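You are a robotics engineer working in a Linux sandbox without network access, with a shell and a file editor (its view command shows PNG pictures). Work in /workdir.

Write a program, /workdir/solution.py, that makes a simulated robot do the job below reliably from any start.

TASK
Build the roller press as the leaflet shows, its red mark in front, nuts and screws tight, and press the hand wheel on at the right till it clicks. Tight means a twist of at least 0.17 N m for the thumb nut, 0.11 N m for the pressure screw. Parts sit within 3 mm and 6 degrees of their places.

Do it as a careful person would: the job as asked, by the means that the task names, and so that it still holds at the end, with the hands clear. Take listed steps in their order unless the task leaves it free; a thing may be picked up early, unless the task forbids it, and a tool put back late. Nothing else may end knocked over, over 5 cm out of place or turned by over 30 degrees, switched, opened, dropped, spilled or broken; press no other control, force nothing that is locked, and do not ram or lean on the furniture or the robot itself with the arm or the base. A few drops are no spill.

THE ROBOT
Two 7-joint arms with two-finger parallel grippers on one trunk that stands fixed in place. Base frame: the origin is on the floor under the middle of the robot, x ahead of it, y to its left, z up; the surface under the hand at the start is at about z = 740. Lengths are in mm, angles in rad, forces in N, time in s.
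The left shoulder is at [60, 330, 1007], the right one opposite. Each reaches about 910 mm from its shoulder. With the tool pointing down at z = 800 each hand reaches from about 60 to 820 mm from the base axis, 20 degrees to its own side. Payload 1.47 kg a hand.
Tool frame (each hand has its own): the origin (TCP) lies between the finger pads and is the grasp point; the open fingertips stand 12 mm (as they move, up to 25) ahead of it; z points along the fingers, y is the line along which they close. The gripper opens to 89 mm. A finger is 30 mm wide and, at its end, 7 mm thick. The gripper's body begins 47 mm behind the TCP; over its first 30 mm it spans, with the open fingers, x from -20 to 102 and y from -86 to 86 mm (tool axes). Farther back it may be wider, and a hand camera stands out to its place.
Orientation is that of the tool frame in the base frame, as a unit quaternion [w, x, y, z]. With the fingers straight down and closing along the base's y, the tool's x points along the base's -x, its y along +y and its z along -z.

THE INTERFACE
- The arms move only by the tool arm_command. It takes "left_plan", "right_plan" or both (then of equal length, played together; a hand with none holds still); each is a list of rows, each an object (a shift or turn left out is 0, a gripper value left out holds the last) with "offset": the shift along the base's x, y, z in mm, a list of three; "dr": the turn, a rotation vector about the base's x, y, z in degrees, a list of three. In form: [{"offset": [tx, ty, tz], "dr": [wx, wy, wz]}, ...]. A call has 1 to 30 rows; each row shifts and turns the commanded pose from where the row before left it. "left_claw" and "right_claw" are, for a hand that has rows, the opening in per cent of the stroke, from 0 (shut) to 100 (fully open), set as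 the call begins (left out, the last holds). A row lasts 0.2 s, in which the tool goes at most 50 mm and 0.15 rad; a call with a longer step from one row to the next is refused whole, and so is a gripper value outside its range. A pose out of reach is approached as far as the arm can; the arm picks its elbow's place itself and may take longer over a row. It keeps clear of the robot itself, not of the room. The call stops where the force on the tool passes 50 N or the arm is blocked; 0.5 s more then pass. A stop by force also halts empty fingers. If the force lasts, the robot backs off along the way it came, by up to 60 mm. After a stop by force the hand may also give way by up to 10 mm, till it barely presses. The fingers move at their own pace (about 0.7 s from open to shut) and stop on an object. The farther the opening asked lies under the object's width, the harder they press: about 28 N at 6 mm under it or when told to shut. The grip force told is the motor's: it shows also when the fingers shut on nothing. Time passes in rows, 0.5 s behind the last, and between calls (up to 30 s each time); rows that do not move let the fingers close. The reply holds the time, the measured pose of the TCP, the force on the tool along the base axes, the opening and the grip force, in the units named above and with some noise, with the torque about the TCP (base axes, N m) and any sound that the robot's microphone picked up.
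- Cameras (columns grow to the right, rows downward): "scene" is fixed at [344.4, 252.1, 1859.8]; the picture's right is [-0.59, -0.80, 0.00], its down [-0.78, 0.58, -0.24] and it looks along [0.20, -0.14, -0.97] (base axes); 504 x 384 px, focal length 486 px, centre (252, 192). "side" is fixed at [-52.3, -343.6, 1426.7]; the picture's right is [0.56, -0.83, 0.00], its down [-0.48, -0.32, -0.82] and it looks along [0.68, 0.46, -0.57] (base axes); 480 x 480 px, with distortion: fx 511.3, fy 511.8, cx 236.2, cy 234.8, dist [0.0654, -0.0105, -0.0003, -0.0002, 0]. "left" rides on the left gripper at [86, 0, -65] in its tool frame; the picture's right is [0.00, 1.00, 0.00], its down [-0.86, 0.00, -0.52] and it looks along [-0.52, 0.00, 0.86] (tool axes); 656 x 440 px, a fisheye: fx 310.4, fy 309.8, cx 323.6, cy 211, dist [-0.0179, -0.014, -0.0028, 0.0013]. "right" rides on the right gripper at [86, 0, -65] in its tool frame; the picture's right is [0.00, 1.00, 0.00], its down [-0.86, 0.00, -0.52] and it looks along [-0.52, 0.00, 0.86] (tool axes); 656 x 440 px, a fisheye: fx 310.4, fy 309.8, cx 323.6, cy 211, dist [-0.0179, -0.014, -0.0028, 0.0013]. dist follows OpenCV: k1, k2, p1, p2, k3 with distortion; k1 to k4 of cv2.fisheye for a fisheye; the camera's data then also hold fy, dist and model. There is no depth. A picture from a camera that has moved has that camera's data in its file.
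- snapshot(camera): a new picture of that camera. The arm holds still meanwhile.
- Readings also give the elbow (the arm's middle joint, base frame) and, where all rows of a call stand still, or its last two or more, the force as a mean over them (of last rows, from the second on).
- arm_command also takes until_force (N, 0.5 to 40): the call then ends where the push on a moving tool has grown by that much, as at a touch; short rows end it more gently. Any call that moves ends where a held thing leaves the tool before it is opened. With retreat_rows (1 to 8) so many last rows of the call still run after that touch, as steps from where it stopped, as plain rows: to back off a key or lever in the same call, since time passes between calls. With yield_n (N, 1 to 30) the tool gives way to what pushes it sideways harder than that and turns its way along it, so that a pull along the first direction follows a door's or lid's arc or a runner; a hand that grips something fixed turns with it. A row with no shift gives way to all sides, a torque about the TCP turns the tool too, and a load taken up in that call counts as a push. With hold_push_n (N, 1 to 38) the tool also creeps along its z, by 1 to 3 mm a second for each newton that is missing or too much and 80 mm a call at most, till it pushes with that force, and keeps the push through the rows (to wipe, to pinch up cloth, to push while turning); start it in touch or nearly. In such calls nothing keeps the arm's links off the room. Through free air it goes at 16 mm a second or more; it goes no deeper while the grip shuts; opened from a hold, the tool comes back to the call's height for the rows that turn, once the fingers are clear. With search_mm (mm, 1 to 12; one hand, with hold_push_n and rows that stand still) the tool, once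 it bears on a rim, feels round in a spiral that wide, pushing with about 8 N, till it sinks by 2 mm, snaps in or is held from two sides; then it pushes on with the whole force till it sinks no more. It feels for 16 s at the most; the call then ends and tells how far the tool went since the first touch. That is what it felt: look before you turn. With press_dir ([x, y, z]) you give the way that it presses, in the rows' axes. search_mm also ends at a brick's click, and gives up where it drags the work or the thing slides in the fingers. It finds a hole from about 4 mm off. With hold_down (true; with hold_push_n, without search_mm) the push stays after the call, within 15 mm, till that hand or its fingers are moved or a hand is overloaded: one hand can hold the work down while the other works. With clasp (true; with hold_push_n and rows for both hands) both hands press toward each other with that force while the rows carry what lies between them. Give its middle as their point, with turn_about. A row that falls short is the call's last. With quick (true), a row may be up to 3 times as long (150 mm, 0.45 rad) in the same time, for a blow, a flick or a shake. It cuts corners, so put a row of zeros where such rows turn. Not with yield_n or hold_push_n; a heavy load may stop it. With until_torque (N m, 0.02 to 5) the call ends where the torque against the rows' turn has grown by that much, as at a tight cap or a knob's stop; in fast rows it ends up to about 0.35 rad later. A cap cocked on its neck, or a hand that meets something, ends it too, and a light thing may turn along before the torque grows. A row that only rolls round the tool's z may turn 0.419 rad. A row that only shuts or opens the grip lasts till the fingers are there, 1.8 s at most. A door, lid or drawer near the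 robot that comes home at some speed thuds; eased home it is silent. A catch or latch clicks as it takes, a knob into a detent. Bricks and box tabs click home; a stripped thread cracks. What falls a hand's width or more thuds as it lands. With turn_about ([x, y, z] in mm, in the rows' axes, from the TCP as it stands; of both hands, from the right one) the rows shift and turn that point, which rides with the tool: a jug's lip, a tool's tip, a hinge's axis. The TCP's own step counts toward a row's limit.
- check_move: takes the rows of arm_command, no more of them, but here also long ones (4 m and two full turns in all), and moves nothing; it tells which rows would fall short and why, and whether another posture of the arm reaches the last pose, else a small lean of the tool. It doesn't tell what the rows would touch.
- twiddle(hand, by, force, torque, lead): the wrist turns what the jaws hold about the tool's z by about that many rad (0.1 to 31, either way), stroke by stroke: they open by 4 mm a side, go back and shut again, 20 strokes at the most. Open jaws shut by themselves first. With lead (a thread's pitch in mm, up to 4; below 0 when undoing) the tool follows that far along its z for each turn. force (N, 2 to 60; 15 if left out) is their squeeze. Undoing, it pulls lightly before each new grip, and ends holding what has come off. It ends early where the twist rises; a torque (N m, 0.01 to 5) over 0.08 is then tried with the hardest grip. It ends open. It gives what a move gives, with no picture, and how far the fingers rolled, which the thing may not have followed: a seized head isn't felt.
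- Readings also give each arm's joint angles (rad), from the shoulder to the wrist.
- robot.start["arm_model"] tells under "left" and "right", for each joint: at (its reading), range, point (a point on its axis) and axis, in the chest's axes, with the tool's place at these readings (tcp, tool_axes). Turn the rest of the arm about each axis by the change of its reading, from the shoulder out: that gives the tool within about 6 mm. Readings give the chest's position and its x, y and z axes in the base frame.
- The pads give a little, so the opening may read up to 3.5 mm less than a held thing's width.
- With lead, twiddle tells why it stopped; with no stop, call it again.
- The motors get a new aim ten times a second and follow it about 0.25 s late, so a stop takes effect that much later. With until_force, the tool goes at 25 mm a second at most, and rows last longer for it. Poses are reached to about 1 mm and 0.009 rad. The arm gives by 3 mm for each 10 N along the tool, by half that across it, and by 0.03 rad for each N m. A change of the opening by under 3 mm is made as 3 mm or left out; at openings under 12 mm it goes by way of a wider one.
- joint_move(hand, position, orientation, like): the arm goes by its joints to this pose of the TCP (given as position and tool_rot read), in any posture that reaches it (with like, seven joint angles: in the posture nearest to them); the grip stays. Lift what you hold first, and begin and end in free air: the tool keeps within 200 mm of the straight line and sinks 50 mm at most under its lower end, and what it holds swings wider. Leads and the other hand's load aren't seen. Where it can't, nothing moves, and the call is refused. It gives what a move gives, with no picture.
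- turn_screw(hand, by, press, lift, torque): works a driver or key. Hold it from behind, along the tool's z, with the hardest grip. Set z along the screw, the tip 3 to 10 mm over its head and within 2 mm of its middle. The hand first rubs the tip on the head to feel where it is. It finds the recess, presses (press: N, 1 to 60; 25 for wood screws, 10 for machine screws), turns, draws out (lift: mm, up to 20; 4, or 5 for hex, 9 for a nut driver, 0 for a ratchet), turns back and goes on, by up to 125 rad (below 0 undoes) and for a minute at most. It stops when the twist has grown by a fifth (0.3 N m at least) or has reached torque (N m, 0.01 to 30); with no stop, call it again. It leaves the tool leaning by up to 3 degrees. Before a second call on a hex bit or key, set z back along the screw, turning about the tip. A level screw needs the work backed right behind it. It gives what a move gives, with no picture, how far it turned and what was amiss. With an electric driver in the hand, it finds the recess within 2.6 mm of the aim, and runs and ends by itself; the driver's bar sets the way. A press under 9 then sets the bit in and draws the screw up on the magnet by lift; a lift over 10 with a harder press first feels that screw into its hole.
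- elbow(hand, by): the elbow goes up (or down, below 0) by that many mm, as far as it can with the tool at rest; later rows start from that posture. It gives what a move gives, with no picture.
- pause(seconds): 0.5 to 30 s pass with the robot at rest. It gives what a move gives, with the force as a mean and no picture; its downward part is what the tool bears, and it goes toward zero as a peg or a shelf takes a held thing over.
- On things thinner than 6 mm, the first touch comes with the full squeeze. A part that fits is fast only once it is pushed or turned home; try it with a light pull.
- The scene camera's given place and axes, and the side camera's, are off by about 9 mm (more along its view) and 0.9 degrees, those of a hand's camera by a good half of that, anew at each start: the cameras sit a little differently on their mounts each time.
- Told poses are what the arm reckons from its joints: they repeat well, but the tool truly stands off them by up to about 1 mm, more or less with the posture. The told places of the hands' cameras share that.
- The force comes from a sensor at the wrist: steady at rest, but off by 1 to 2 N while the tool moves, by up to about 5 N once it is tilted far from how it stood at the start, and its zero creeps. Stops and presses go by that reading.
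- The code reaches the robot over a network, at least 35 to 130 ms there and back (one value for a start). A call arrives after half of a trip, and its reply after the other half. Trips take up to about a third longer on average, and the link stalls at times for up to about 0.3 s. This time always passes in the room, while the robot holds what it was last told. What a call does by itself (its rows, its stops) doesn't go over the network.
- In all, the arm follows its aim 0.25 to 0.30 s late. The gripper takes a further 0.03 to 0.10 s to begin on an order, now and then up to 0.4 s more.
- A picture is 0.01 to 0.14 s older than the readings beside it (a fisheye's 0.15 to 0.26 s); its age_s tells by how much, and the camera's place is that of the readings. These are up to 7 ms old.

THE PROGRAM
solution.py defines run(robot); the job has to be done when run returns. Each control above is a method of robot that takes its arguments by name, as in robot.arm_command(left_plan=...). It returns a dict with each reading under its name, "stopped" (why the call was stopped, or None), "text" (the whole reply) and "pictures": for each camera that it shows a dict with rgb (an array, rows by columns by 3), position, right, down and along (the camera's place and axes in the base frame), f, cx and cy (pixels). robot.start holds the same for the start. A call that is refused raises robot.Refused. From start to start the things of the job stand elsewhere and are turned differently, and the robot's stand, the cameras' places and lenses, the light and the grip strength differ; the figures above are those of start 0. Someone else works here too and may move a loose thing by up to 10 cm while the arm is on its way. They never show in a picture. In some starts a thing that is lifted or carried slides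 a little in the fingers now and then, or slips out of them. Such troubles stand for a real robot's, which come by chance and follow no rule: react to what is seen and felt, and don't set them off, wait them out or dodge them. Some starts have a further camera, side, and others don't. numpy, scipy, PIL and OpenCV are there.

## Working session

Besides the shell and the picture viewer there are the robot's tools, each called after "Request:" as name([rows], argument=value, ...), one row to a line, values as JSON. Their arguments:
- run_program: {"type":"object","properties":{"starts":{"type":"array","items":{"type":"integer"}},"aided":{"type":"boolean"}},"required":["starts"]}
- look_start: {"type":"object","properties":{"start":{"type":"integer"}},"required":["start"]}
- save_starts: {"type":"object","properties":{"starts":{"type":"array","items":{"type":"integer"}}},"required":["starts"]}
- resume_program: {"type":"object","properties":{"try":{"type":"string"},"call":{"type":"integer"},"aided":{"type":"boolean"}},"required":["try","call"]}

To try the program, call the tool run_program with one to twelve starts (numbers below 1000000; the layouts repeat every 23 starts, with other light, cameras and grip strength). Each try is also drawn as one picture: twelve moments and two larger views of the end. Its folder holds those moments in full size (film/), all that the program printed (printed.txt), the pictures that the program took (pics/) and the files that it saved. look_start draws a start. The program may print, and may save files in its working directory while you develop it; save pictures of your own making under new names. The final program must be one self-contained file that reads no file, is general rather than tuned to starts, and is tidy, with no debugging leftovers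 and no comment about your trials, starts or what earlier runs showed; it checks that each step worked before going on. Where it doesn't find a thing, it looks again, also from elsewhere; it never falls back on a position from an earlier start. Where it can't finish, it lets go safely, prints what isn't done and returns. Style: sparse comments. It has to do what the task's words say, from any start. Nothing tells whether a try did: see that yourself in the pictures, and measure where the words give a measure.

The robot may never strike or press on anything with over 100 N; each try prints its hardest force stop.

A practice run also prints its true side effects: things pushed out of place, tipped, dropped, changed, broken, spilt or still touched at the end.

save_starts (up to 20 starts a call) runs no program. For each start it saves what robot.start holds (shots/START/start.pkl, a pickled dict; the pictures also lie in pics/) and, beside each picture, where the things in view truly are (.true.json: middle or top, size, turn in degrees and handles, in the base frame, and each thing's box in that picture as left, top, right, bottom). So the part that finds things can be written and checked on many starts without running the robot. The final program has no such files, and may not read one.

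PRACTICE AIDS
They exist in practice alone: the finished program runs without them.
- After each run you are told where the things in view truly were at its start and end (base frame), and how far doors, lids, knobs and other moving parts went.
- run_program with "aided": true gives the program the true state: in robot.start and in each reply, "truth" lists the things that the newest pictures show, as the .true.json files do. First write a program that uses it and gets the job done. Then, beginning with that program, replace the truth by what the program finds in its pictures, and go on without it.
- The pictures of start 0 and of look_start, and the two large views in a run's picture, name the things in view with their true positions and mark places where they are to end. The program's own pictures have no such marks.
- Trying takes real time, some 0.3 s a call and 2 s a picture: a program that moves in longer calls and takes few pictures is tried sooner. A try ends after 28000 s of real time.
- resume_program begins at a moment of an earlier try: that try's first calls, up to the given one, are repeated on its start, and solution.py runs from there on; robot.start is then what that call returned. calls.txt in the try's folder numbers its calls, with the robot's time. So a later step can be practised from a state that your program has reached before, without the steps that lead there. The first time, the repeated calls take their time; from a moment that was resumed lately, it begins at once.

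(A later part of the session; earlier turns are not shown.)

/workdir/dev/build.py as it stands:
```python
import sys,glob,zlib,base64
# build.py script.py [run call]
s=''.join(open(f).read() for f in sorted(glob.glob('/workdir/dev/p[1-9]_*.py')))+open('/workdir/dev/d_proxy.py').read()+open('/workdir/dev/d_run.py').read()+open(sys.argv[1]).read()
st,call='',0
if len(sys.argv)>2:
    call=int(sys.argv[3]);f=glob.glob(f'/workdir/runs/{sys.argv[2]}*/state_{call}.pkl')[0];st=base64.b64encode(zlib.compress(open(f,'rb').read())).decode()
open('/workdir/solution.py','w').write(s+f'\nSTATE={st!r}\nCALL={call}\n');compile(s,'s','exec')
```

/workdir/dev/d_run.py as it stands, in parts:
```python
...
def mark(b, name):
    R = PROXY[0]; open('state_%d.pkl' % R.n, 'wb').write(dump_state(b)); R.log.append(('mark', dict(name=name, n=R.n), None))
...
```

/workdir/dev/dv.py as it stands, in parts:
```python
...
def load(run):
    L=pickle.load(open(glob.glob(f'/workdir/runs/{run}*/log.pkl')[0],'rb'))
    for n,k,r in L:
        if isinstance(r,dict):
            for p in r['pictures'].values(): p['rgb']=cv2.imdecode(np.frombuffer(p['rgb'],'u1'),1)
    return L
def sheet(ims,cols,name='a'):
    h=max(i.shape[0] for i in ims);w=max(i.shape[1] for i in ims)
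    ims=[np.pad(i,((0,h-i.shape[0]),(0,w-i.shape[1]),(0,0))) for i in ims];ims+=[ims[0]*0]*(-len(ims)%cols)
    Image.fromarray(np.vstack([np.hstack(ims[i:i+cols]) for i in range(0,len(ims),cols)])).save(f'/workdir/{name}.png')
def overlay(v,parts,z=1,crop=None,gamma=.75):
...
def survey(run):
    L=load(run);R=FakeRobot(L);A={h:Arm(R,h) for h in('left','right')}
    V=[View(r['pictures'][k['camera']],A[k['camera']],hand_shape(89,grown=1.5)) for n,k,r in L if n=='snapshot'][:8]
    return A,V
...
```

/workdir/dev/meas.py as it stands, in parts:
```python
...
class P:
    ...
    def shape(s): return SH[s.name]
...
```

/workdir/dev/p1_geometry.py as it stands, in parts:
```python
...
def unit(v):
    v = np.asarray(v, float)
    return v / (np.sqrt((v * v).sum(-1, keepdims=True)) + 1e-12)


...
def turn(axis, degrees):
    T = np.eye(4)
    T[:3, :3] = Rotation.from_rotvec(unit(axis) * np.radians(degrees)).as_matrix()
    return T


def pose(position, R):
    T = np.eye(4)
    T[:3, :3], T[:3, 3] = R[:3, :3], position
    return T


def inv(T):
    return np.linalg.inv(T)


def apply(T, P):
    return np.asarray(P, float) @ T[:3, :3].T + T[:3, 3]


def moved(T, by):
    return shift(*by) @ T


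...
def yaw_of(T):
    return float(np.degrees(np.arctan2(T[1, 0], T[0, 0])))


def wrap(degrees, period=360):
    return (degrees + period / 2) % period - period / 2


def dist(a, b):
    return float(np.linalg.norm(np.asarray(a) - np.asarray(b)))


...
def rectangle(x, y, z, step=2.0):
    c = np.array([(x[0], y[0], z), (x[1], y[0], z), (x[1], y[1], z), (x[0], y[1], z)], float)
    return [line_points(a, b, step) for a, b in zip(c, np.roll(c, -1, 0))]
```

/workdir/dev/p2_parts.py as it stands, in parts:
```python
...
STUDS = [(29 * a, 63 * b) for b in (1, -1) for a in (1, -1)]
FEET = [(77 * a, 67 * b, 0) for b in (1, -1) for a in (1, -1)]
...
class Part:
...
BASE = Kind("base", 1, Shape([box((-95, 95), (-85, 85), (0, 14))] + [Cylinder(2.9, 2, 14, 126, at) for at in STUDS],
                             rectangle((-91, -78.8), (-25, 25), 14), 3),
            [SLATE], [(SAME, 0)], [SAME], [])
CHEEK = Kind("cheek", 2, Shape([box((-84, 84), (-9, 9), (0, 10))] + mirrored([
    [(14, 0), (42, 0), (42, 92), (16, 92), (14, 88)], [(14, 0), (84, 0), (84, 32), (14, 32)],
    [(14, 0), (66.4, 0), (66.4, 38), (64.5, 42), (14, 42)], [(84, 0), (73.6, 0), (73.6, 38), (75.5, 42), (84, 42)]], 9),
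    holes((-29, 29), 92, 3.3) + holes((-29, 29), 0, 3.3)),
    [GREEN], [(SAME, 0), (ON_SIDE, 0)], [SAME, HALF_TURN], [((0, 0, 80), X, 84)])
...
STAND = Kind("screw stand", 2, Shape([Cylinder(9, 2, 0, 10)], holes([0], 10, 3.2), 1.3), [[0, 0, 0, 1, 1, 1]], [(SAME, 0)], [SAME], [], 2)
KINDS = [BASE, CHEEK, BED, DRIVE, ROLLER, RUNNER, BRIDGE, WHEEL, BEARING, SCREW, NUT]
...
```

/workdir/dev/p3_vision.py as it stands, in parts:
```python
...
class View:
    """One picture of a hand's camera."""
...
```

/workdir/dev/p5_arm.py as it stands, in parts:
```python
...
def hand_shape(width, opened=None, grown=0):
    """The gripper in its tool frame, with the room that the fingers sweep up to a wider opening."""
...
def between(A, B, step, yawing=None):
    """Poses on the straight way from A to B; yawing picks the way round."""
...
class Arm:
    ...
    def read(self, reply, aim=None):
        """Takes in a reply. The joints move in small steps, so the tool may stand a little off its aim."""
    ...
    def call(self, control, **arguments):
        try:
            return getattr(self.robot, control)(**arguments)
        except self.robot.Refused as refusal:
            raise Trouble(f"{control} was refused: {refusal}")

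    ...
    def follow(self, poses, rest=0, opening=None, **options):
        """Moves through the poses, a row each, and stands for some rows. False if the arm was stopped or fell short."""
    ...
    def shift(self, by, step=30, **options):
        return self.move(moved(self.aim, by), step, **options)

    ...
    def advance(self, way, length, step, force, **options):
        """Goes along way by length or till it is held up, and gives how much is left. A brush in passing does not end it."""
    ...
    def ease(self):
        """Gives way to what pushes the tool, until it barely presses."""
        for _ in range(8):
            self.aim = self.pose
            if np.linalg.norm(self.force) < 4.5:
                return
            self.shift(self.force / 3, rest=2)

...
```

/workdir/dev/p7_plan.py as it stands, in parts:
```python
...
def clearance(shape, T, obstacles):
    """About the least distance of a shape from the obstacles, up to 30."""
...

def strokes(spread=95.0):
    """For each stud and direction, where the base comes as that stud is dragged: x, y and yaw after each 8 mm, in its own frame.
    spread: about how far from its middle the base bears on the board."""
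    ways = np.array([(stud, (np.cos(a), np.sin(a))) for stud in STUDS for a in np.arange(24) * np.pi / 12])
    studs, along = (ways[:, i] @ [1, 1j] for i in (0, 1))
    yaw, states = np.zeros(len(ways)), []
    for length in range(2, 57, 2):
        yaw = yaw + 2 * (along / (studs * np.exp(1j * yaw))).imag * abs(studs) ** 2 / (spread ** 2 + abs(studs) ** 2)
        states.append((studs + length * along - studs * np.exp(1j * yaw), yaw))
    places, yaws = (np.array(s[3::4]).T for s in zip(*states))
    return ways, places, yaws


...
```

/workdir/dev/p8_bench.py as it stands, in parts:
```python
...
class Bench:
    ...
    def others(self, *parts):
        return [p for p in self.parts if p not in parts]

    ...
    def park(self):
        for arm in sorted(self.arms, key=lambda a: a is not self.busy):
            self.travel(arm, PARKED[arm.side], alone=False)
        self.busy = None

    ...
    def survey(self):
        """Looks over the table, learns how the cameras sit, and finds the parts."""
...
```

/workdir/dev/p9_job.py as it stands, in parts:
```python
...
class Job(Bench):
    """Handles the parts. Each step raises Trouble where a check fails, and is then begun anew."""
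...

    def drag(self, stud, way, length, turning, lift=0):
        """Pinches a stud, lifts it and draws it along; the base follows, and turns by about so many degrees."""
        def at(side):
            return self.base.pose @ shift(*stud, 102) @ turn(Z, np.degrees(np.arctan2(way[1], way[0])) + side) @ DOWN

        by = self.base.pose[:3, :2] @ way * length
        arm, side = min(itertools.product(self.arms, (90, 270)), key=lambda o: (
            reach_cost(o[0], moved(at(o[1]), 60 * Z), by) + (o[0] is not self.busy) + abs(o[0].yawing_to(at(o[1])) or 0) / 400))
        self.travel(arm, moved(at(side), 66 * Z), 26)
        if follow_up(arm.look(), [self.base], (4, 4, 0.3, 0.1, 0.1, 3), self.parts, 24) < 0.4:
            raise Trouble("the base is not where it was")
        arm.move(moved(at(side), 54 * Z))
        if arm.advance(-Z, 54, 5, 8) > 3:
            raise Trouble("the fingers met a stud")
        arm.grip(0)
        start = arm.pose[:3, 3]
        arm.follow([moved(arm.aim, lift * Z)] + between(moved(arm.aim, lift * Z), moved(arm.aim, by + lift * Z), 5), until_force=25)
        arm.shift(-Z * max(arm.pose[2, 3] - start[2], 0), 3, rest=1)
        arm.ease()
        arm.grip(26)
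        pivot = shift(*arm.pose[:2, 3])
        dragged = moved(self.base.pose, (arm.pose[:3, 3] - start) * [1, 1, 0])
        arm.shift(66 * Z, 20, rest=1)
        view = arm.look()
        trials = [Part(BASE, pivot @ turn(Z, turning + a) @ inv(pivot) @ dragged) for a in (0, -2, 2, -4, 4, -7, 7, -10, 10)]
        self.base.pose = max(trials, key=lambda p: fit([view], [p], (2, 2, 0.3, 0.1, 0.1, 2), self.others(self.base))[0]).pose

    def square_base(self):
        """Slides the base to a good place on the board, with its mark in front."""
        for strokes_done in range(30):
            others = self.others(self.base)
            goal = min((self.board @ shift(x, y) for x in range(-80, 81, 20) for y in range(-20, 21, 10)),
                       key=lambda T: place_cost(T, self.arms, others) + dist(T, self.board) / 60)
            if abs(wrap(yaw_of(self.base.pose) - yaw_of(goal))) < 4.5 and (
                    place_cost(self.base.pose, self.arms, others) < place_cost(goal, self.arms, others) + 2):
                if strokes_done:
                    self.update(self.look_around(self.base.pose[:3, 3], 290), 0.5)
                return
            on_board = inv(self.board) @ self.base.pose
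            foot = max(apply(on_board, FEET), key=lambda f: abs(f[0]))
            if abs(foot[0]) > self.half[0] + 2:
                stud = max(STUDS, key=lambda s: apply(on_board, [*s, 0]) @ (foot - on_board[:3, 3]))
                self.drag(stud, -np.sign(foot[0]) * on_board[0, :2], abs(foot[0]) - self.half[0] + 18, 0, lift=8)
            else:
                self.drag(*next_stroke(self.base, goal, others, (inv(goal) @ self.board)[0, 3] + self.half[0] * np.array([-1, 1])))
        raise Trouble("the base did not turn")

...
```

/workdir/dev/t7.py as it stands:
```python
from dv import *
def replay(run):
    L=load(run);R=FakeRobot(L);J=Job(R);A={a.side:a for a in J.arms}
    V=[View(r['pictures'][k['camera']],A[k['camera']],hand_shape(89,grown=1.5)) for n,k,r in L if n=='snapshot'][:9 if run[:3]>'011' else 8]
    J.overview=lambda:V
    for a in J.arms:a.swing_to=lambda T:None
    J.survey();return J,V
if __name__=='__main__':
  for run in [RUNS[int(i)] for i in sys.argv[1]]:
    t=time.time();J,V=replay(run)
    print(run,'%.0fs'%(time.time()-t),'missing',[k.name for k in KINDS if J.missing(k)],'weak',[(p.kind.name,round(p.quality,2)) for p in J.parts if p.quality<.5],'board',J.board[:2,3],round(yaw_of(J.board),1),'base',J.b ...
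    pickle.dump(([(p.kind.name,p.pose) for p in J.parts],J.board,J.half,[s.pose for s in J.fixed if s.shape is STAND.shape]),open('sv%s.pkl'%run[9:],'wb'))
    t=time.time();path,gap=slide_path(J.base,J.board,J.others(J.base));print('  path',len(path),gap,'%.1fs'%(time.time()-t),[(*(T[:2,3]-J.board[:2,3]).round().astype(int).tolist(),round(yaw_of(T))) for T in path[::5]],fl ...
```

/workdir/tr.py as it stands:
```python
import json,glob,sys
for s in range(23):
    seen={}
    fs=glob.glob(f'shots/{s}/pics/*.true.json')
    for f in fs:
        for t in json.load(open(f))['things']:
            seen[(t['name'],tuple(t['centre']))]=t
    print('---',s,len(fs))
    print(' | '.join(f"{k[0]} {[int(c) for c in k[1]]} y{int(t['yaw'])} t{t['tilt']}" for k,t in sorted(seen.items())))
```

```bash
cd /workdir/dev && python - <<'E'
s=open('p7_plan.py').read()
a=s.index('def strokes(');
s=s[:a]+'''def strokes(spread=70.0):
    """For each stud and direction, where the base comes as that stud is raised and dragged: x, y and yaw after each 8 mm,
    in its own frame. The base then bears on its far feet, within about spread of a point opposite the stud."""
    ways = np.array([(stud, (np.cos(a), np.sin(a))) for stud in STUDS for a in np.arange(24) * np.pi / 12])
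    studs, along = (ways[:, i] @ [1, 1j] for i in (0, 1))
    levers, yaw, states = 2.06 * studs, np.zeros(len(ways)), []
    for length in range(2, 57, 2):
        yaw = yaw + 2 * (along / (levers * np.exp(1j * yaw))).imag * abs(levers) ** 2 / (spread ** 2 + abs(levers) ** 2)
        states.append((studs + length * along - studs * np.exp(1j * yaw), yaw))
    places, yaws = (np.array(s[3::4]).T for s in zip(*states))
    return ways, places, yaws


def next_stroke(base, goal, obstacles, board, half, arms):
    """The stud, direction, length and turn of the first of the strokes that bring the base to its goal,
    clear of the obstacles, with its feet on the board and the stud in reach."""
    taken = np.zeros((720, 720), np.uint8)
    for part in obstacles:
        for hull in np.split((apply(inv(goal) @ part.pose, part.shape.skin)[:, :2] + 360).astype(np.int32), part.shape.cuts):
            cv2.fillConvexPoly(taken, cv2.convexHull(hull), 1)
            cv2.polylines(taken, [cv2.convexHull(hull)], True, 1, 9 if part.kind is CHEEK else 1)
    free = ndimage.distance_transform_edt(taken.T == 0)
    rim = np.vstack([e[0] for e in rectangle((-95, 95), (-85, 85), 0, 8)] + [BASE.shape.corners[:4]])
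    gaps = np.array([np.min([free[x:x + 441:3, y:y + 441:3] for x, y in np.round(apply(turn(Z, a), rim)[:, :2] + 140).astype(int)], 0)
                     for a in range(0, 180, 2)])
    ways, places, yaws = strokes()
    studs = (ways[:, 0] @ [1, 1j])[:, None]
    ends = studs * np.exp(1j * yaws) + places
    shoulders = [apply(inv(goal), arm.kinematics.shoulder)[:2] @ [1, 1j] for arm in arms]
    start, middle = inv(goal) @ base.pose, (inv(goal) @ board)[0, 3]
    at, yaw, cost, first = np.array([start[:2, 3] @ [1, 1j]]), np.radians([yaw_of(start)]), np.zeros(1), None
    best = np.inf, 0
    for _ in range(26):
        at, heading = at[:, None, None], np.exp(1j * yaw)[:, None, None]
        far = np.min([np.maximum(abs(at + studs * heading - s), abs(at + ends * heading - s)) for s in shoulders], 0) > 685
        at, yaw = at + places * heading, yaw[:, None, None] + yaws
        i, j = (np.clip(np.round((c + 220) / 3), 0, 146).astype(int) for c in (at.real, at.imag))
        gap = gaps[np.round(np.degrees(yaw) / 2).astype(int) % 90, i, j]
        beyond = abs(at.real - middle) + FEET[0][0] * abs(np.cos(yaw)) + FEET[0][1] * abs(np.sin(yaw)) - half[0]
        cost = (cost[:, None, None] + 1 + np.cumsum(0.03 + 4 * np.exp(-gap / 4) + 0.02 * np.maximum(beyond + 6, 0) ** 2 + 99 * far, 2)).ravel()
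        at, yaw = at.ravel(), yaw.ravel()
        first = np.arange(yaws.size) if first is None else np.repeat(first, yaws.size)
        askew = abs(wrap(np.degrees(yaw)))
        total = cost + np.maximum(askew - 2, 0) + np.maximum(abs(at) - 12, 0) / 5
        best = min(best, (total.min(), first[total.argmin()]))
        order = np.argsort(cost + askew / 7 + abs(at) / 100)[:30000]
        _, keep = np.unique(np.round(np.c_[at.real / 10, at.imag / 5, np.degrees(yaw) / 4][order]) @ [1, 1e2, 1e4], return_index=True)
        keep = order[np.sort(keep)[:400]]
        at, yaw, cost, first = at[keep], yaw[keep], cost[keep], first[keep]
        if cost.min() > best[0]:
            break
    way, steps = divmod(best[1], yaws.shape[1])
    return ways[way][0], ways[way][1], 8 * (steps + 1), np.degrees(yaws[way, steps])
'''
open('p7_plan.py','w').write(s)
s=open('p9_job.py').read()
s=s.replace('''    def drag(self, stud, way, length, turning, lift=0):
        """Pinches a stud, lifts it and draws it along; the base follows, and turns by about so many degrees."""''','''    def drag(self, stud, way, length, turning):
        """Pinches a stud, raises it a little and draws it along; the base follows, and turns by about so many degrees."""''')
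s=s.replace('''        arm.follow([moved(arm.aim, lift * Z)] + between(moved(arm.aim, lift * Z), moved(arm.aim, by + lift * Z), 5), until_force=25)
        arm.shift(-Z * max(arm.pose[2, 3] - start[2], 0), 3, rest=1)
        arm.ease()
''','''        arm.shift(7 * Z, 4, rest=1)
        for _ in range(3):
            left = length - (arm.pose[:3, 3] - start) @ unit(by)
            if left < 1.5 or np.linalg.norm(arm.force[:2]) > 15 or not arm.shift(left * unit(by), 5, until_force=20) and arm.stopped:
                break
        arm.advance(-Z, arm.pose[2, 3] - start[2] + 2, 3, 8)
        arm.ease()
''')
s=s.replace("abs(foot[0]) - self.half[0] + 18, 0, lift=8)","abs(foot[0]) - self.half[0] + 16, 0)")
s=s.replace("next_stroke(self.base, goal, others, (inv(goal) @ self.board)[0, 3] + self.half[0] * np.array([-1, 1])))","next_stroke(self.base, goal, others, self.board, self.half, self.arms))")
open('p9_job.py','w').write(s)
E
cat > s2.py <<'E'
def script(b, R):
    drag = Job.drag
    def truth():
        for n, k, r in R.log[::-1]:
            if isinstance(r, dict):
                for t in r.get('truth') or []:
                    if t['name'] == 'press base': return np.array([*t['centre'][:2], t['yaw'] + 90])
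    def d(b, stud, way, length, turning):
        T0 = b.base.pose; mark(b, 'drag'); n = len(R.log)
        drag(b, stud, way, length, turning)
        F = max(np.linalg.norm(r[b.busy.side + '_contact_force'][:2]) for _, _, r in R.log[n:] if isinstance(r, dict) and b.busy.side + '_contact_force' in r)
        st = any(r.get('stopped') for _, _, r in R.log[n:] if isinstance(r, dict))
        D = inv(T0) @ b.base.pose; t = truth()
        print('%s L%d/%.0f %.0f/%.0f F%.0f%s' % (b.busy.side[0], length, (apply(D, [*stud, 0])[:2] - stud) @ way, turning, yaw_of(D), F, ' STOP' * st), '%.0f %.0f %.0f' % (*b.base.pose[:2, 3], yaw_of(b.base.pose)), 'g%.0f' % clearance(BASE.shape, b.base.pose, b.others(b.base)), 'BAD' * int(t is not None and dist(t[:2], b.base.pose[:2, 3]) > 4))
    Job.drag = d
    if not b.base: b.survey(); b.done = 1; mark(b, 'surveyed')
    b.square_base(); b.done = 2; mark(b, 'squared'); print(b.base.pose[:2, 3], yaw_of(b.base.pose), len(b.parts)); b.park()
E
python build.py s2.py; cat t10.py
```

```text
from t7 import *
KN={k.name:k for k in KINDS}
for run,c in [(RUNS[int(i)],c) for i in sys.argv[1] for c in map(float,sys.argv[2:])]:
    L=load(run);J=Job(FakeRobot(L));P,J.board,J.half,S=pickle.load(open('sv%s.pkl'%run[9:],'rb'));J.parts=[Part(KN[n],T) for n,T in P];J.base=b=J.loose(BASE)[0];O=J.others(b)
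    goal=min((J.board@shift(x,y) for x in range(-80,81,20) for y in range(-20,21,10)),key=lambda T:place_cost(T,J.arms,O)+dist(T,J.board)/60)
    ways,pl,yw=strokes(c);o=[];t=time.time()
    for n in range(40):
        if abs(wrap(yaw_of(b.pose)-yaw_of(goal)))<4.5 and place_cost(b.pose,J.arms,O)<place_cost(goal,J.arms,O)+2: break
        s,d,l,_=next_stroke(b,goal,O,(inv(goal)@J.board)[0,3]+J.half[0]*np.array([-1,1]));i=[k for k,w in enumerate(ways) if np.allclose(w,[s,d])][0]
        Ts=[b.pose@flat(pl[i,k].real,pl[i,k].imag,0,np.degrees(yw[i,k])) for k in range(l//8)];b.pose=Ts[-1]
        o.append('%d,%d,%d:%d'%(abs(apply(inv(J.board)@b.pose,FEET)[:,0]).max()-J.half[0],(b.pose-goal)[1,3],yaw_of(b.pose),min(clearance(BASE.shape,T,O) for T in Ts)))
    print(run,c,n,'%.0fs'%(time.time()-t),*o,flush=True)
```

Request:
run_program(starts=[5,9,12], aided=true)

```text
start 5: the program ran to its end; ended at 457 s after 255 calls; force stops 0; side effects: none; picture: runs/035_start5/film.png
truly, at the start (base frame, mm): press base middle [601.0, 38.0, 809.0], turned 83.0 degrees; bed roller middle [697.0, -165.0, 762.0], turned -180.0 degrees; drive roller middle [762.0, -179.0, 762.0], turned 180.0 degrees; side cheek middle [690.0, 175.0, 792.0], turned -90.0 degrees; thin runner middle [638.0, -165.0, 754.0], turned -180.0 degrees; brass bearing middle [565.0, 201.0, 758.0], turned -159.0 degrees; brass bearing middle [523.0, 316.0, 758.0], turned -90.0 degrees; red bridge middle [630.0, -300.0, 757.0], turned -90.0 degrees; side cheek middle [690.0, 237.0, 792.0], turned -90.0 degrees; thin runner middle [588.0, -165.0, 754.0], turned -180.0 degrees; brass bearing middle [517.0, 443.0, 758.0], turned 7.0 degrees; brass bearing middle [523.0, 384.0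, 758.0], turned -90.0 degrees; red bridge middle [630.0, -355.0, 757.0], turned -90.0 degrees; sliding bed middle [738.0, 401.0, 764.0], turned 93.0 degrees; thumb nut middle [520.0, -85.0, 753.0], turned -90.0 degrees; thumb nut middle [520.0, -138.0, 753.0], turned -90.0 degrees
truly, at the end (base frame, mm): press base middle [640.0, 33.0, 809.0], turned -89.0 degrees; bed roller middle [697.0, -166.0, 762.0], turned 180.0 degrees; drive roller middle [762.0, -179.0, 762.0], turned 180.0 degrees; side cheek middle [690.0, 174.0, 792.0], turned -90.0 degrees; thin runner middle [638.0, -166.0, 754.0], turned 180.0 degrees; brass bearing middle [565.0, 200.0, 758.0], turned -159.0 degrees; brass bearing middle [523.0, 316.0, 758.0], turned -90.0 degrees; red bridge middle [630.0, -301.0, 757.0], turned -90.0 degrees; side cheek middle [690.0, 236.0, 792.0], turned -90.0 degrees; thin runner middle [588.0, -166.0, 754.0], turned 180.0 degrees; brass bearing middle [517.0, 443.0, 758.0], turned 7.0 degrees; brass bearing middle [523.0, 384.0, 758.0], turned -90.0 degrees; red bridge middle [630.0, -356.0, 757.0], turned -90.0 degrees; sliding bed middle [739.0, 401.0, 763.0], turned 93.0 degrees; thumb nut middle [520.0, -85.0, 753.0], turned -90.0 degrees; thumb nut middle [520.0, -138.0, 753.0], turned -90.0 degrees
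r L48/47 -15/-16 F8 573 40 157 g14 
l L40/37 -13/-13 F9 595 46 144 g9 
l L8/8 -2/-3 F13 600 45 141 g12 
l L32/31 -8/-11 F6 578 48 130 g10 
l L8/10 -1/-1 F9 575 39 129 g13 
l L24/25 -8/-9 F11 575 24 120 g7 
l L56/59 -16/-19 F12 616 24 101 g13 
l L40/41 -9/-10 F10 647 34 92 g28 
l L56/55 -13/-17 F6 606 43 74 g17 
l L40/40 -11/-12 F10 579 41 62 g13 
l L24/26 -7/-9 F10 596 42 54 g8 
l L8/10 -2/-2 F12 587 42 52 g8 
l L16/18 -5/-6 F8 575 42 46 g12 
l L32/35 -9/-12 F13 580 20 34 g3 
l L48/48 -15/-15 F11 605 37 19 g14 
l L56/57 -18/-18 F8 639 33 0 g23 
[639.41  32.54] 0.6065810218955541 21
real 650 calls 255

start 9: the program ran to its end; ended at 297 s after 162 calls; force stops 0; side effects: none; picture: runs/035_start9/film.png
truly, at the start (base frame, mm): press base middle [517.0, 94.0, 808.0], turned 2.0 degrees; bed roller middle [693.0, -120.0, 762.0], turned -179.0 degrees; drive roller middle [758.0, -132.0, 762.0], turned -179.0 degrees; side cheek middle [678.0, 220.0, 792.0], turned -89.0 degrees; thin runner middle [634.0, -121.0, 754.0], turned -179.0 degrees; brass bearing middle [488.0, 223.0, 758.0], turned -169.0 degrees; brass bearing middle [508.0, 357.0, 758.0], turned -89.0 degrees; red bridge middle [629.0, -257.0, 757.0], turned -89.0 degrees; side cheek middle [677.0, 282.0, 792.0], turned -89.0 degrees; thin runner middle [584.0, -123.0, 754.0], turned -179.0 degrees; brass bearing middle [525.0, 506.0, 758.0], turned -105.0 degrees; brass bearing middle [507.0, 425.0, 758.0], turned -89.0 degrees; red bridge middle [630.0, -312.0, 757.0], turned -89.0 degrees; sliding bed middle [728.0, 470.0, 762.0], turned -6.0 degrees; thumb nut middle [513.0, -31.0, 753.0], turned -12.0 degrees; thumb nut middle [515.0, -97.0, 753.0], turned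 -89.0 degrees
truly, at the end (base frame, mm): press base middle [630.0, 84.0, 809.0], turned -85.0 degrees; bed roller middle [697.0, -122.0, 762.0], turned -179.0 degrees; drive roller middle [763.0, -134.0, 762.0], turned -179.0 degrees; side cheek middle [683.0, 218.0, 792.0], turned -89.0 degrees; thin runner middle [638.0, -123.0, 754.0], turned -179.0 degrees; brass bearing middle [493.0, 223.0, 758.0], turned -170.0 degrees; brass bearing middle [514.0, 356.0, 758.0], turned -89.0 degrees; red bridge middle [632.0, -258.0, 757.0], turned -89.0 degrees; side cheek middle [682.0, 280.0, 792.0], turned -89.0 degrees; thin runner middle [588.0, -124.0, 754.0], turned -179.0 degrees; brass bearing middle [531.0, 505.0, 758.0], turned -106.0 degrees; brass bearing middle [512.0, 424.0, 758.0], turned -89.0 degrees; red bridge middle [633.0, -313.0, 757.0], turned -89.0 degrees; sliding bed middle [734.0, 468.0, 762.0], turned -7.0 degrees; thumb nut middle [517.0, -32.0, 753.0], turned -12.0 degrees; thumb nut middle [519.0, -98.0, 753.0], turned -89.0 degrees
r L28/28 0/-6 F10 543 93 87 g11 
l L48/49 -12/-14 F10 580 82 73 g14 
l L16/16 -5/-5 F12 578 93 68 g16 
l L24/23 -8/-8 F7 583 80 60 g13 
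l L16/17 -3/-5 F11 596 74 55 g10 
l L8/8 -2/-3 F12 599 70 53 g7 
l L56/56 -18/-17 F10 634 73 36 g9 
l L48/49 -15/-15 F9 665 78 21 g16 
l L56/56 -18/-17 F6 631 86 5 g21 
[630.67  84.19] 4.657121663688282 21
real 453 calls 162

start 12: the program ran to its end; ended at 263 s after 129 calls; force stops 0; side effects: none; picture: runs/035_start12/film.png
truly, at the start (base frame, mm): press base middle [624.0, 127.0, 809.0], turned 4.0 degrees; bed roller middle [667.0, -75.0, 762.0], turned -180.0 degrees; drive roller middle [732.0, -88.0, 762.0], turned -180.0 degrees; side cheek middle [660.0, 265.0, 792.0], turned -90.0 degrees; thin runner middle [608.0, -75.0, 754.0], turned -180.0 degrees; brass bearing middle [492.0, 310.0, 758.0], turned -67.0 degrees; brass bearing middle [493.0, 406.0, 758.0], turned -90.0 degrees; red bridge middle [600.0, -210.0, 757.0], turned -90.0 degrees; side cheek middle [660.0, 327.0, 792.0], turned -90.0 degrees; thin runner middle [558.0, -75.0, 754.0], turned -180.0 degrees; brass bearing middle [739.0, 366.0, 758.0], turned 79.0 degrees; brass bearing middle [493.0, 474.0, 758.0], turned -90.0 degrees; red bridge middle [600.0, -265.0, 757.0], turned -90.0 degrees; sliding bed middle [641.0, 504.0, 763.0], turned 94.0 degrees; thumb nut middle [490.0, 5.0, 753.0], turned -90.0 degrees; thumb nut middle [490.0, -48.0, 753.0], turned -90.0 degrees
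truly, at the end (base frame, mm): press base middle [608.0, 146.0, 809.0], turned -87.0 degrees; bed roller middle [668.0, -75.0, 762.0], turned 0.0 degrees; drive roller middle [733.0, -89.0, 762.0], turned 0.0 degrees; side cheek middle [662.0, 265.0, 792.0], turned -90.0 degrees; thin runner middle [609.0, -75.0, 754.0], turned 0.0 degrees; brass bearing middle [494.0, 310.0, 758.0], turned -67.0 degrees; brass bearing middle [495.0, 406.0, 758.0], turned -90.0 degrees; red bridge middle [601.0, -210.0, 757.0], turned -90.0 degrees; side cheek middle [662.0, 327.0, 792.0], turned -90.0 degrees; thin runner middle [559.0, -75.0, 754.0], turned 0.0 degrees; brass bearing middle [741.0, 366.0, 758.0], turned 79.0 degrees; brass bearing middle [495.0, 474.0, 758.0], turned -90.0 degrees; red bridge middle [601.0, -265.0, 757.0], turned -90.0 degrees; sliding bed middle [644.0, 504.0, 763.0], turned 94.0 degrees; thumb nut middle [492.0, 5.0, 753.0], turned -90.0 degrees; thumb nut middle [492.0, -48.0, 753.0], turned -90.0 degrees
r L48/54 -12/-19 F11 582 127 74 g19 
l L48/48 -14/-15 F10 550 122 59 g7 
l L24/22 -8/-7 F6 545 136 52 g9 
l L8/9 -2/-3 F6 550 138 49 g9 
l L40/39 -13/-12 F7 548 114 37 g7 
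l L56/55 -18/-17 F10 583 120 20 g18 
l L56/56 -18/-17 F10 607 145 3 g20 
[607.93 145.92] 3.0035835078641986 21
real 373 calls 129
```

```bash
cd /workdir/dev && python tr.py 029_start0 | grep '^==' | tr '\n' ';' ; echo; python - <<'E'
import json,glob
for s in range(23):
    b=None;c=None
    for f in glob.glob(f'/workdir/shots/{s}/pics/*.true.json'):
        for t in json.load(open(f))['things']:
            if t['name']=='press base': b=t
            if t['name']=='side cheek': c=t
    print(s,b and (b['centre'][:2],b['yaw']),c and c['yaw'],end=' | ')
E
```

```text
== 0 find the parts @ 0;== 1 square the base @ 24;== 2 fit a cheek @ 24;== 3 fit a cheek @ 47;== 4 fit a bearing @ 69;== 5 fit a bearing @ 88;== 6 fit a runner @ 106;== 7 fit a runner @ 179;== 8 fit a bed roller @ 276;== 9 fit a sliding bed @ 296;== 10 fit a drive roller @ 330;== 11 fit a bearing @ 352;== 12 fit a bearing @ 371;== 13 fit a bridge @ 392;== 14 fit a bridge @ 412;== 15 fit a thumb nut @ 435;== 16 screw a thumb nut down @ 456;== 17 fit a thumb nut @ 466;== 18 screw a thumb nut down @ 484;== 19 fit a thumb nut @ 497;== 20 screw a thumb nut down @ 518;== 21 fit a thumb nut @ 531;== 22 screw a thumb nut down @ 549;== 23 tighten a thumb nut @ 562;== 24 tighten a thumb nut @ 589;== 25 tighten a thumb nut @ 619;== 26 tighten a thumb nut @ 651;== 27 fit a pressure screw @ 681;== 28 screw a pressure screw down @ 704;== 29 fit a pressure screw @ 717;== 30 screw a pressure screw down @ 740;== 31 tighten a pressure screw @ 751;== 32 tighten a pressure screw @ 758;== 33 fit a hand wheel @ 766;== 34 press the hand wheel on @ 786;== 35 check the press @ 823;== end @ 830;
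0 ([613.0, 176.0], -91.0) -91.0 | 1 ([609.0, 187.0], -90.0) -90.0 | 2 ([606.0, 138.0], -90.0) -90.0 | 3 ([605.0, 80.0], -90.0) -90.0 | 4 ([605.0, 130.0], -90.0) -90.0 | 5 ([601.0, 38.0], 83.0) -90.0 | 6 ([605.0, 130.0], -90.0) -90.0 | 7 ([609.0, 128.0], -91.0) -91.0 | 8 ([605.0, 230.0], -90.0) -90.0 | 9 ([517.0, 94.0], 2.0) -89.0 | 10 ([623.0, 137.0], -91.0) -91.0 | 11 ([622.0, 134.0], -89.0) -89.0 | 12 ([624.0, 127.0], 4.0) -90.0 | 13 ([609.0, 16.0], -92.0) -90.0 | 14 ([689.0, 199.0], -86.0) -90.0 | 15 ([623.0, 38.0], -89.0) -89.0 | 16 ([605.0, 180.0], -90.0) -90.0 | 17 ([623.0, 81.0], -89.0) -89.0 | 18 ([605.0, 130.0], -90.0) -90.0 | 19 ([675.0, 177.0], -91.0) -91.0 | 20 ([659.0, 142.0], -90.0) -90.0 | 21 ([618.0, 131.0], -90.0) -90.0 | 22 ([605.0, 130.0], -90.0) -90.0 | 
```

```bash
cd /workdir/dev && python tr.py 029_start0 106 179 | cut -c1-150
```

```text
     find_press base 0.66/1636 0.09 -0.08 0.10 -0.09 0.00 0.14
     inspect bearing 0.98/20 -0.07 -0.20 0.02 -0.01 -0.02 -0.13
     inspect bearing 0.95/20 -0.07 -0.20 0.02 -0.03 -0.02 -0.11
     inspect bearing 0.94/21 -0.12 -0.13 0.06 -0.30 -0.02 -0.08
     inspect bearing 0.93/21 -0.06 -0.10 0.03 -0.30 0.03 -0.08
     inspect bearing 0.92/34 -0.14 -0.07 0.08 -0.26 -0.06 -0.03
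== 6 fit a runner @ 106
107 l 3  | 611.2 113.4 918.5 w33.7 F -0 -0 -0
108 l 22 claw=33.8 | 611.4 -29.9 813.6 w29.6 F -0 -0 -0
     follow_up runner 0.74/185 0.81 0.44 0.00 -0.01 0.00 -0.06
110 l 1  | 611.6 -29.5 800.0 w29.6 F 0 -0 0
111 l 6 until_f=8 | 611.4 -29.1 772.7 w29.6 F -0 0 0
112 l 1 claw=9.0 | 611.5 -29.0 772.9 w16.0 F -0 0 0
113 l 4  | 611.6 -29.2 798.3 w16.0 F -0 0 -1
114 l 17  | 682.6 175.2 911.0 w16.0 F 0 -0 -0
     find_held runner 0.68/124 -0.05 0.16 -0.02 -0.00 -0.18 0.22
     find_held runner 0.68/124 -0.06 0.16 -0.04 -0.00 -0.24 0.22
     find_held runner 0.58/122 0.28 0.06 -1.78 -0.02 3.48 0.42
     find_held runner 0.52/121 -0.24 0.12 0.40 0.01 -2.98 0.25
     find_held runner 0.43/124 0.81 0.01 -1.60 -0.06 8.34 0.62
     find_held runner 0.45/120 -1.63 0.14 0.19 0.01 -10.22 0.19
     find_held runner 0.26/104 0.51 -0.12 -0.57 0.43 -0.49 -0.89
     find_held runner 0.25/100 -0.35 0.18 1.58 0.62 -1.02 1.39
     find_held runner 0.64/124 -0.38 0.15 -2.40 -0.00 -0.49 0.18
     find_held runner 0.64/124 0.04 0.15 -2.33 -0.00 5.34 0.19
     find_held runner 0.44/122 -0.71 0.04 -0.89 0.01 -4.31 0.37
     find_held runner 0.33/124 0.35 0.02 -3.34 -0.06 7.56 0.54
     find_held runner 0.46/119 -0.84 0.10 -0.52 0.03 -8.00 0.22
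     find_held runner 0.27/111 0.06 -0.14 -0.10 0.35 4.76 -0.96
     find_held runner 0.22/104 0.57 0.13 1.44 0.34 -4.80 0.92
     find_held runner 0.40/122 -0.66 -0.01 -2.82 0.01 1.19 0.41
     find_held runner 0.57/124 -0.26 0.13 -4.64 0.00 5.13 0.14
     find_held runner 0.39/122 -1.06 0.01 -2.85 0.01 -4.57 0.38
     find_held runner 0.23/120 -0.15 -0.14 -0.90 0.08 2.89 -0.41
     find_held runner 0.41/117 -0.01 0.04 -0.21 0.05 -4.03 0.26
     find_held runner 0.24/111 -0.32 -0.16 -1.67 0.38 3.65 -0.97
     find_held runner 0.32/110 0.47 0.05 1.64 0.00 -9.03 0.02
     find_held runner 0.28/122 -1.34 -0.01 -5.15 0.01 0.99 0.31
     find_held runner 0.28/122 -1.14 -0.02 -4.78 0.01 6.63 0.34
     find_held runner 0.25/122 -0.72 -0.04 -0.92 0.03 0.86 0.31
     find_held runner 0.33/123 -0.72 -0.22 -1.20 0.13 3.72 -0.72
     find_held runner 0.35/116 -0.22 0.01 -0.75 0.06 -1.20 0.24
     find_held runner 0.20/125 -1.63 -0.14 -1.77 0.34 6.32 -1.02
     find_held runner 0.30/109 -0.43 0.01 -0.20 0.04 -8.75 0.14
     find_press base 0.72/1980 -0.19 -1.02 -0.38 0.32 0.12 -0.36
116 l 5  | 682.2 174.0 838.1 w16.0 F -0 -0 -1
     find_held runner 0.67/124 -0.03 0.06 -0.05 -0.00 -0.18 0.10
     find_held runner 0.69/124 0.42 0.06 -0.76 -0.00 0.10 0.07
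     find_held runner 0.63/123 0.52 0.04 -1.78 -0.01 4.12 0.14
     find_held runner 0.60/122 -0.28 0.05 0.30 0.00 -2.72 0.04
     find_held runner 0.62/123 1.08 0.06 -2.03 -0.01 11.43 0.11
     find_held runner 0.59/122 -0.92 0.06 0.26 0.00 -10.33 -0.00
     find_held runner 0.20/109 1.03 -0.04 -0.34 0.11 1.85 -0.26
     find_held runner 0.27/101 0.33 0.13 1.11 0.50 -1.96 1.17
     find_held runner 0.66/124 -0.12 0.06 -2.94 -0.00 -0.32 0.10
     find_held runner 0.65/124 0.27 0.06 -2.80 -0.00 5.50 0.11
     find_held runner 0.67/124 -0.46 0.07 -3.07 0.00 -6.13 0.08
     find_held runner 0.62/124 0.83 0.05 -3.00 -0.01 12.91 0.15
     find_held runner 0.44/120 -1.29 0.01 -0.21 0.00 -7.23 0.03
     find_held runner 0.29/102 0.31 -0.15 -0.61 0.48 3.92 -1.22
     find_held runner 0.33/108 1.12 0.05 2.06 0.05 -8.41 0.17
     find_held runner 0.44/123 -0.48 -0.02 -3.03 0.00 1.54 0.21
     find_held runner 0.59/124 -0.02 0.06 -5.19 -0.00 5.27 0.15
     find_held runner 0.44/123 -0.88 -0.03 -3.15 0.01 -4.21 0.22
     find_held runner 0.58/125 0.54 0.07 -4.99 -0.01 13.06 0.13
     find_held runner 0.52/119 -0.13 0.01 -0.77 0.00 -4.84 0.03
     find_held runner 0.26/112 -0.60 -0.16 -1.21 0.43 5.47 -1.22
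     find_held runner 0.38/107 0.08 0.04 1.00 0.06 -7.32 0.19
     find_held runner 0.14/122 1.12 -0.06 -4.90 0.00 0.51 0.30
     find_held runner 0.46/123 -0.42 0.04 -8.14 -0.01 5.07 0.18
     find_held runner 0.33/120 -1.47 -0.07 -5.26 0.01 -4.36 0.26
     find_held runner 0.35/124 -0.89 -0.01 -0.69 0.06 3.10 -0.31
     find_held runner 0.42/116 0.34 -0.01 -1.42 0.00 -1.49 0.02
     find_held runner 0.17/101 -2.21 -0.03 -0.46 0.15 3.63 -0.45
     find_held runner 0.36/101 -1.09 0.02 -0.76 0.06 -6.39 0.19
     find_press base 0.65/1465 0.11 0.02 0.29 -0.14 0.01 -0.06
118 l 1  | 681.4 172.9 829.5 w16.0 F 0 -0 -1
119 l 1  | 681.9 173.0 829.7 w16.0 F -0 -0 -1
120 l 2  | 681.9 173.0 829.7 w16.0 F -0 -0 -1
121 l 11 until_f=4 | 682.1 173.1 827.2 w16.0 F -0 -0 0 row 7 
122 l 8 until_f=4 | 682.4 173.4 826.2 w16.0 F 0 -0 -0 row 6 
123 l 7 until_f=4 | 682.6 173.0 826.2 w16.0 F -0 -0 0 row 5 
124 l 3  | 682.3 173.4 826.1 w16.0 F 2 -1 2
125 l 7 until_f=4 | 682.3 173.6 821.6 w16.0 F 0 -0 0 row 7 
126 l 2 until_f=4 | 682.5 173.2 821.3 w16.0 F -0 -0 1
127 l 1 until_f=8 yield_n=3 | 682.6 173.3 819.9 w16.0 F -3 1 6
128 l 4 until_f=5 | 682.6 173.4 819.9 w16.0 F -0 0 1 row 4 
129 l 3  | 682.3 173.3 832.8 w16.0 F -0 -0 -0
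     find_held runner 0.45/124 0.06 0.06 0.01 0.00 -0.20 -0.16
     find_held runner 0.51/124 0.27 0.08 -0.42 0.01 -2.14 -0.11
     find_held runner 0.68/125 0.71 0.08 -1.56 0.00 -0.25 -0.03
     find_held runner 0.51/125 -0.42 0.09 -0.56 0.01 -7.66 -0.15
     find_held runner 0.69/125 1.32 0.08 -1.41 -0.00 7.53 -0.02
     find_held runner 0.44/124 -0.58 0.05 1.44 -0.01 -11.16 -0.21
     find_held runner 0.40/118 1.31 0.09 -2.76 -0.04 13.59 0.16
     find_held runner 0.27/99 -0.50 0.17 0.47 0.53 -0.51 1.19
     find_held runner 0.65/126 0.10 0.08 -4.06 0.00 -6.19 0.01
     find_held runner 0.65/126 0.55 0.08 -4.04 -0.00 -0.35 0.01
     find_held runner 0.48/125 -0.52 0.07 -2.62 0.01 -7.76 -0.06
     find_held runner 0.64/126 1.17 0.08 -3.93 -0.01 7.46 0.02
     find_held runner 0.45/124 -0.35 0.03 0.87 -0.02 -8.61 -0.19
     find_held runner 0.22/114 1.63 0.03 -1.67 -0.07 11.98 0.23
     find_held runner 0.20/102 0.27 0.07 1.30 0.23 -6.35 0.70
     find_held runner 0.35/125 -0.18 -0.02 -3.46 -0.00 -3.37 0.11
     find_held runner 0.36/125 0.17 -0.03 -3.43 -0.01 2.23 0.14
     find_held runner 0.47/124 -0.20 -0.00 -0.97 -0.00 -1.39 -0.07
     find_held runner 0.41/119 0.23 -0.08 -3.37 0.07 3.62 -0.33
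     find_held runner 0.42/119 0.09 0.02 0.84 -0.03 -5.03 -0.23
     find_held runner 0.27/97 -0.18 -0.12 -0.69 0.21 5.56 -0.61
     find_held runner 0.26/103 0.24 0.04 1.13 0.07 -8.19 0.23
     find_held runner 0.28/122 0.51 -0.08 -1.77 0.00 2.81 0.09
     find_held runner 0.25/128 -0.72 -0.12 -1.13 0.04 1.62 -0.42
     find_held runner 0.35/126 1.55 -0.04 -1.30 -0.00 -0.09 -0.03
     find_held runner 0.16/100 0.57 -0.09 -0.92 0.10 -0.51 -0.45
     find_held runner 0.41/118 -0.18 0.01 -1.21 -0.02 -4.86 -0.15
     find_held runner 0.33/98 -1.22 -0.07 -0.38 0.18 5.44 -0.54
     find_held runner 0.28/101 0.06 0.02 0.67 0.08 -5.27 0.23
     find_press base 0.65/1373 0.26 0.18 -0.19 0.04 -0.05 0.01
131 l 3  | 681.4 171.1 827.9 w16.0 F -0 -0 -0
     find_held runner 0.73/127 0.07 0.07 -0.03 0.01 0.18 -0.09
     find_press base 0.62/1269 -0.07 -0.19 0.26 -0.12 0.05 -0.02
133 l 1  | 681.4 170.8 828.3 w16.0 F -0 -0 -0
134 l 2  | 681.4 170.8 828.2 w16.0 F -0 -0 -0
135 l 11 until_f=4 | 682.0 170.9 825.4 w16.0 F 0 -0 1 row 8 
136 l 8 until_f=4 | 682.0 170.9 825.6 w16.0 F 1 -0 1 row 5 
137 l 3  | 681.7 171.2 825.5 w16.0 F 2 -1 2
138 l 1  | 681.1 171.0 826.1 w16.0 F 1 -1 0
139 l 1  | 681.5 170.4 825.9 w16.0 F -0 -1 -1
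140 l 8 until_f=4 | 682.0 170.5 825.2 w16.0 F -0 -0 -1 row 5 
141 l 7 until_f=4 | 682.1 170.5 825.1 w16.0 F -1 0 0 row 5 
142 l 3  | 682.2 170.4 825.3 w16.0 F -0 1 2
143 l 8 until_f=4 | 682.1 170.4 819.0 w16.0 F -1 0 4
144 l 1 until_f=8 yield_n=3 | 682.3 170.3 818.2 w16.0 F -5 2 9
145 l 4 until_f=5 | 682.2 170.2 818.2 w16.0 F 0 0 0 row 4 
146 l 3  | 681.5 170.6 830.6 w16.0 F -0 -0 -1
     find_held runner 0.53/125 0.05 -0.02 0.01 0.01 -0.48 -0.04
     find_held runner 0.74/120 0.65 -0.01 -1.93 -0.01 -6.12 0.04
     find_held runner 0.74/119 0.88 -0.00 -1.81 -0.01 -0.41 0.05
     find_held runner 0.56/124 -0.20 0.01 0.02 0.01 -7.21 -0.05
     find_held runner 0.73/118 1.23 -0.01 -1.62 -0.01 7.25 0.06
     find_held runner 0.55/124 -0.65 0.01 0.09 0.01 -14.82 -0.06
     find_held runner 0.42/116 1.22 0.04 -2.94 -0.01 12.41 0.00
     find_held runner 0.23/112 1.28 0.07 1.18 0.06 -7.38 0.32
     find_held runner 0.55/121 0.53 0.02 -2.33 0.00 -3.88 0.00
     find_held runner 0.68/119 0.91 0.01 -4.02 -0.01 -0.65 0.05
     find_held runner 0.54/120 -0.14 -0.01 -2.00 0.00 -7.33 -0.00
     find_held runner 0.67/119 1.30 0.01 -3.94 -0.01 7.05 0.05
     find_held runner 0.47/126 -0.63 -0.01 0.39 0.00 -9.88 -0.06
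     find_held runner 0.25/111 0.27 0.00 -2.65 0.04 11.06 -0.08
     find_held runner 0.25/108 0.66 0.05 1.09 0.10 -7.67 0.53
     find_held runner 0.45/121 0.30 -0.04 -3.11 -0.01 -3.12 0.09
     find_held runner 0.45/121 0.51 -0.04 -3.21 -0.02 2.19 0.09
     find_held runner 0.48/127 -0.25 -0.01 -1.17 0.00 -2.09 -0.03
     find_held runner 0.39/117 1.17 -0.01 -4.58 -0.02 4.84 0.08
     find_held runner 0.42/126 -0.45 -0.00 0.32 -0.00 -6.55 -0.09
     find_held runner 0.37/91 -1.22 -0.13 -1.83 0.39 2.36 -0.70
     find_held runner 0.25/107 0.74 0.02 0.78 0.11 -5.75 0.47
     find_held runner 0.28/120 -0.42 -0.12 -2.73 -0.03 -1.68 0.17
     find_held runner 0.30/119 -0.40 -0.10 -3.83 -0.03 1.29 0.16
     find_held runner 0.41/126 1.34 -0.03 -1.78 0.00 -1.73 -0.03
     find_held runner 0.20/119 1.42 -0.09 -2.81 -0.04 8.56 0.18
     find_held runner 0.42/124 -0.17 -0.01 -0.34 -0.00 -3.61 -0.07
     find_held runner 0.30/95 -0.63 -0.08 -0.71 0.39 2.66 -0.72
     find_held runner 0.28/111 0.20 0.01 0.67 0.02 -5.11 0.09
     find_press base 0.66/1309 -0.02 -0.09 0.03 0.08 -0.04 -0.08
148 l 3  | 681.6 169.5 825.7 w16.0 F 0 -0 -1
149 l 1  | 680.9 168.3 825.5 w16.0 F -0 0 -1
150 l 1  | 681.0 168.5 825.6 w16.0 F -0 0 -0
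151 l 1  | 682.4 168.8 826.4 w16.0 F -0 -0 -1
     find_held runner 0.80/118 0.03 0.03 -0.02 0.02 -0.06 -0.07
     find_press base 0.68/805 0.12 0.51 0.10 0.19 0.04 0.01
153 l 1  | 681.5 169.5 825.1 w16.0 F -0 -1 -1
154 l 1  | 681.7 169.2 826.2 w16.0 F -0 -0 -1
155 l 2  | 681.7 169.2 826.1 w16.0 F -0 -0 -1
156 l 11 until_f=4 | 682.6 168.9 823.4 w16.0 F -0 -0 0 row 7 
157 l 8 until_f=4 | 682.5 168.8 822.4 w16.0 F -0 -0 -0 row 5 
158 l 7 until_f=4 | 682.3 168.7 822.2 w16.0 F 0 -0 0 row 5 
159 l 3  | 682.5 168.7 822.2 w16.0 F -1 -0 2
160 l 1  | 681.7 169.5 823.3 w16.0 F -0 -0 -0
161 l 1  | 681.6 168.1 823.5 w16.0 F 0 -0 1
162 l 8 until_f=4 | 682.1 168.1 821.5 w16.0 F 0 -0 -0 row 7 
163 l 6 until_f=4 | 682.3 168.6 820.8 w16.0 F -0 0 1 row 5 
164 l 5 until_f=4 | 681.9 168.4 820.3 w16.0 F 1 -0 0 row 5 
165 l 3  | 681.4 168.5 820.5 w16.0 F 0 -0 2
166 l 1  | 681.0 168.0 820.9 w16.0 F 0 -0 0
167 l 1  | 681.3 169.9 821.2 w16.0 F 1 -0 -0
168 l 1  | 681.3 169.9 821.3 w16.0 F 1 -0 0
169 l 1  | 681.6 170.2 820.0 w16.0 F -1 -0 -1
170 l 4 until_f=4 | 682.0 170.0 819.5 w16.0 F -0 -0 -1 row 4 
171 l 3  | 682.0 170.1 818.5 w16.0 F -0 -0 -0
172 l 3 until_f=4 | 682.1 170.2 816.0 w16.0 F -0 -0 -0
173 l 1 until_f=8 yield_n=3 | 682.1 170.2 812.6 w16.0 F -0 -0 -0
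174 l 4 until_f=5 | 682.3 170.2 811.1 w16.0 F -1 -0 -1 row 4 
175 l 3 until_f=5 | 682.2 170.0 810.2 w16.0 F -0 0 0 row 3 
176 l 3 until_f=5 | 682.5 169.8 809.8 w16.0 F -2 -0 4
177 l 1 claw=25.9 | 682.4 169.9 809.8 w22.8 F -0 -0 -0
178 l 4  | 681.5 163.9 834.3 w22.8 F -0 -0 -0
     find_press base 0.66/936 -0.08 0.27 -0.19 0.03 0.04 0.05
     inspect runner 0.77/180 0.10 0.43 0.60 -0.82 0.02 -0.02
     inspect runner 0.74/174 0.09 1.21 -1.70 1.31 -0.04 0.02
     inspect runner 0.46/180 -0.01 0.84 -1.85 -0.70 0.02 0.32
     inspect runner 0.40/180 0.79 1.03 -0.30 -1.53 0.05 0.20
     inspect runner 0.41/178 1.13 1.87 -0.25 1.16 -0.03 -0.13
== 7 fit a runner @ 179
```

```bash
cd /workdir/dev && cat > ov.py <<'E'
from dv import *
# ov.py RUN zoom cols call... : overlays at the last fit after these snapshots
L=load(sys.argv[1]);z=float(sys.argv[2]);cols=int(sys.argv[3]);want=[int(a) for a in sys.argv[4:]]
KN={k.name:k for k in KINDS+[STAND]};marks=[(i,k['n']) for i,(nm,k,r) in enumerate(L) if nm=='mark']
n=marks[0][1]-sum(nm not in('mark','fit','start') for nm,k,r in L[:marks[0][0]]) if marks else 0
ims={};last={};fits={}
for nm,k,r in L[1:]:
    if nm not in('mark','fit'): n+=1
    if nm=='snapshot':
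        pn=n
        if n in want: ims[n]=(r['pictures'][k['camera']],last.get(k['camera']+'_width',89))
    elif isinstance(r,dict): last=r
    elif nm=='fit' and pn in want and (k['who'] in('find_press','follow_up') or pn not in fits): fits[pn]=k
out=[]
for n in want:
    pic,w=ims[n];k=fits.get(n)
    if k:
        class a: mount=k['mount']
        v=View(pic,a,hand_shape(round(w),grown=1.5));v.tool=k['tool'];im=overlay(v,[Part(KN[a],T) for a,T in k['parts']],z)
    else: im=cv2.resize(pic['rgb'],None,fx=z,fy=z)
    c=[int(x) for x in os.environ.get('CROP','124,524,20,440').split(',')]
    im=np.ascontiguousarray(im[int(c[2]*z):int(c[3]*z),int(c[0]*z):int(c[1]*z)]);cv2.putText(im,str(n),(4,22),0,.8,(0,255,255),2);out.append(im)
sheet(out,cols)
E
CROP=200,450,20,380 python ov.py 029_start0 2.2 3 117 130 152
```

```text
(no output)
```

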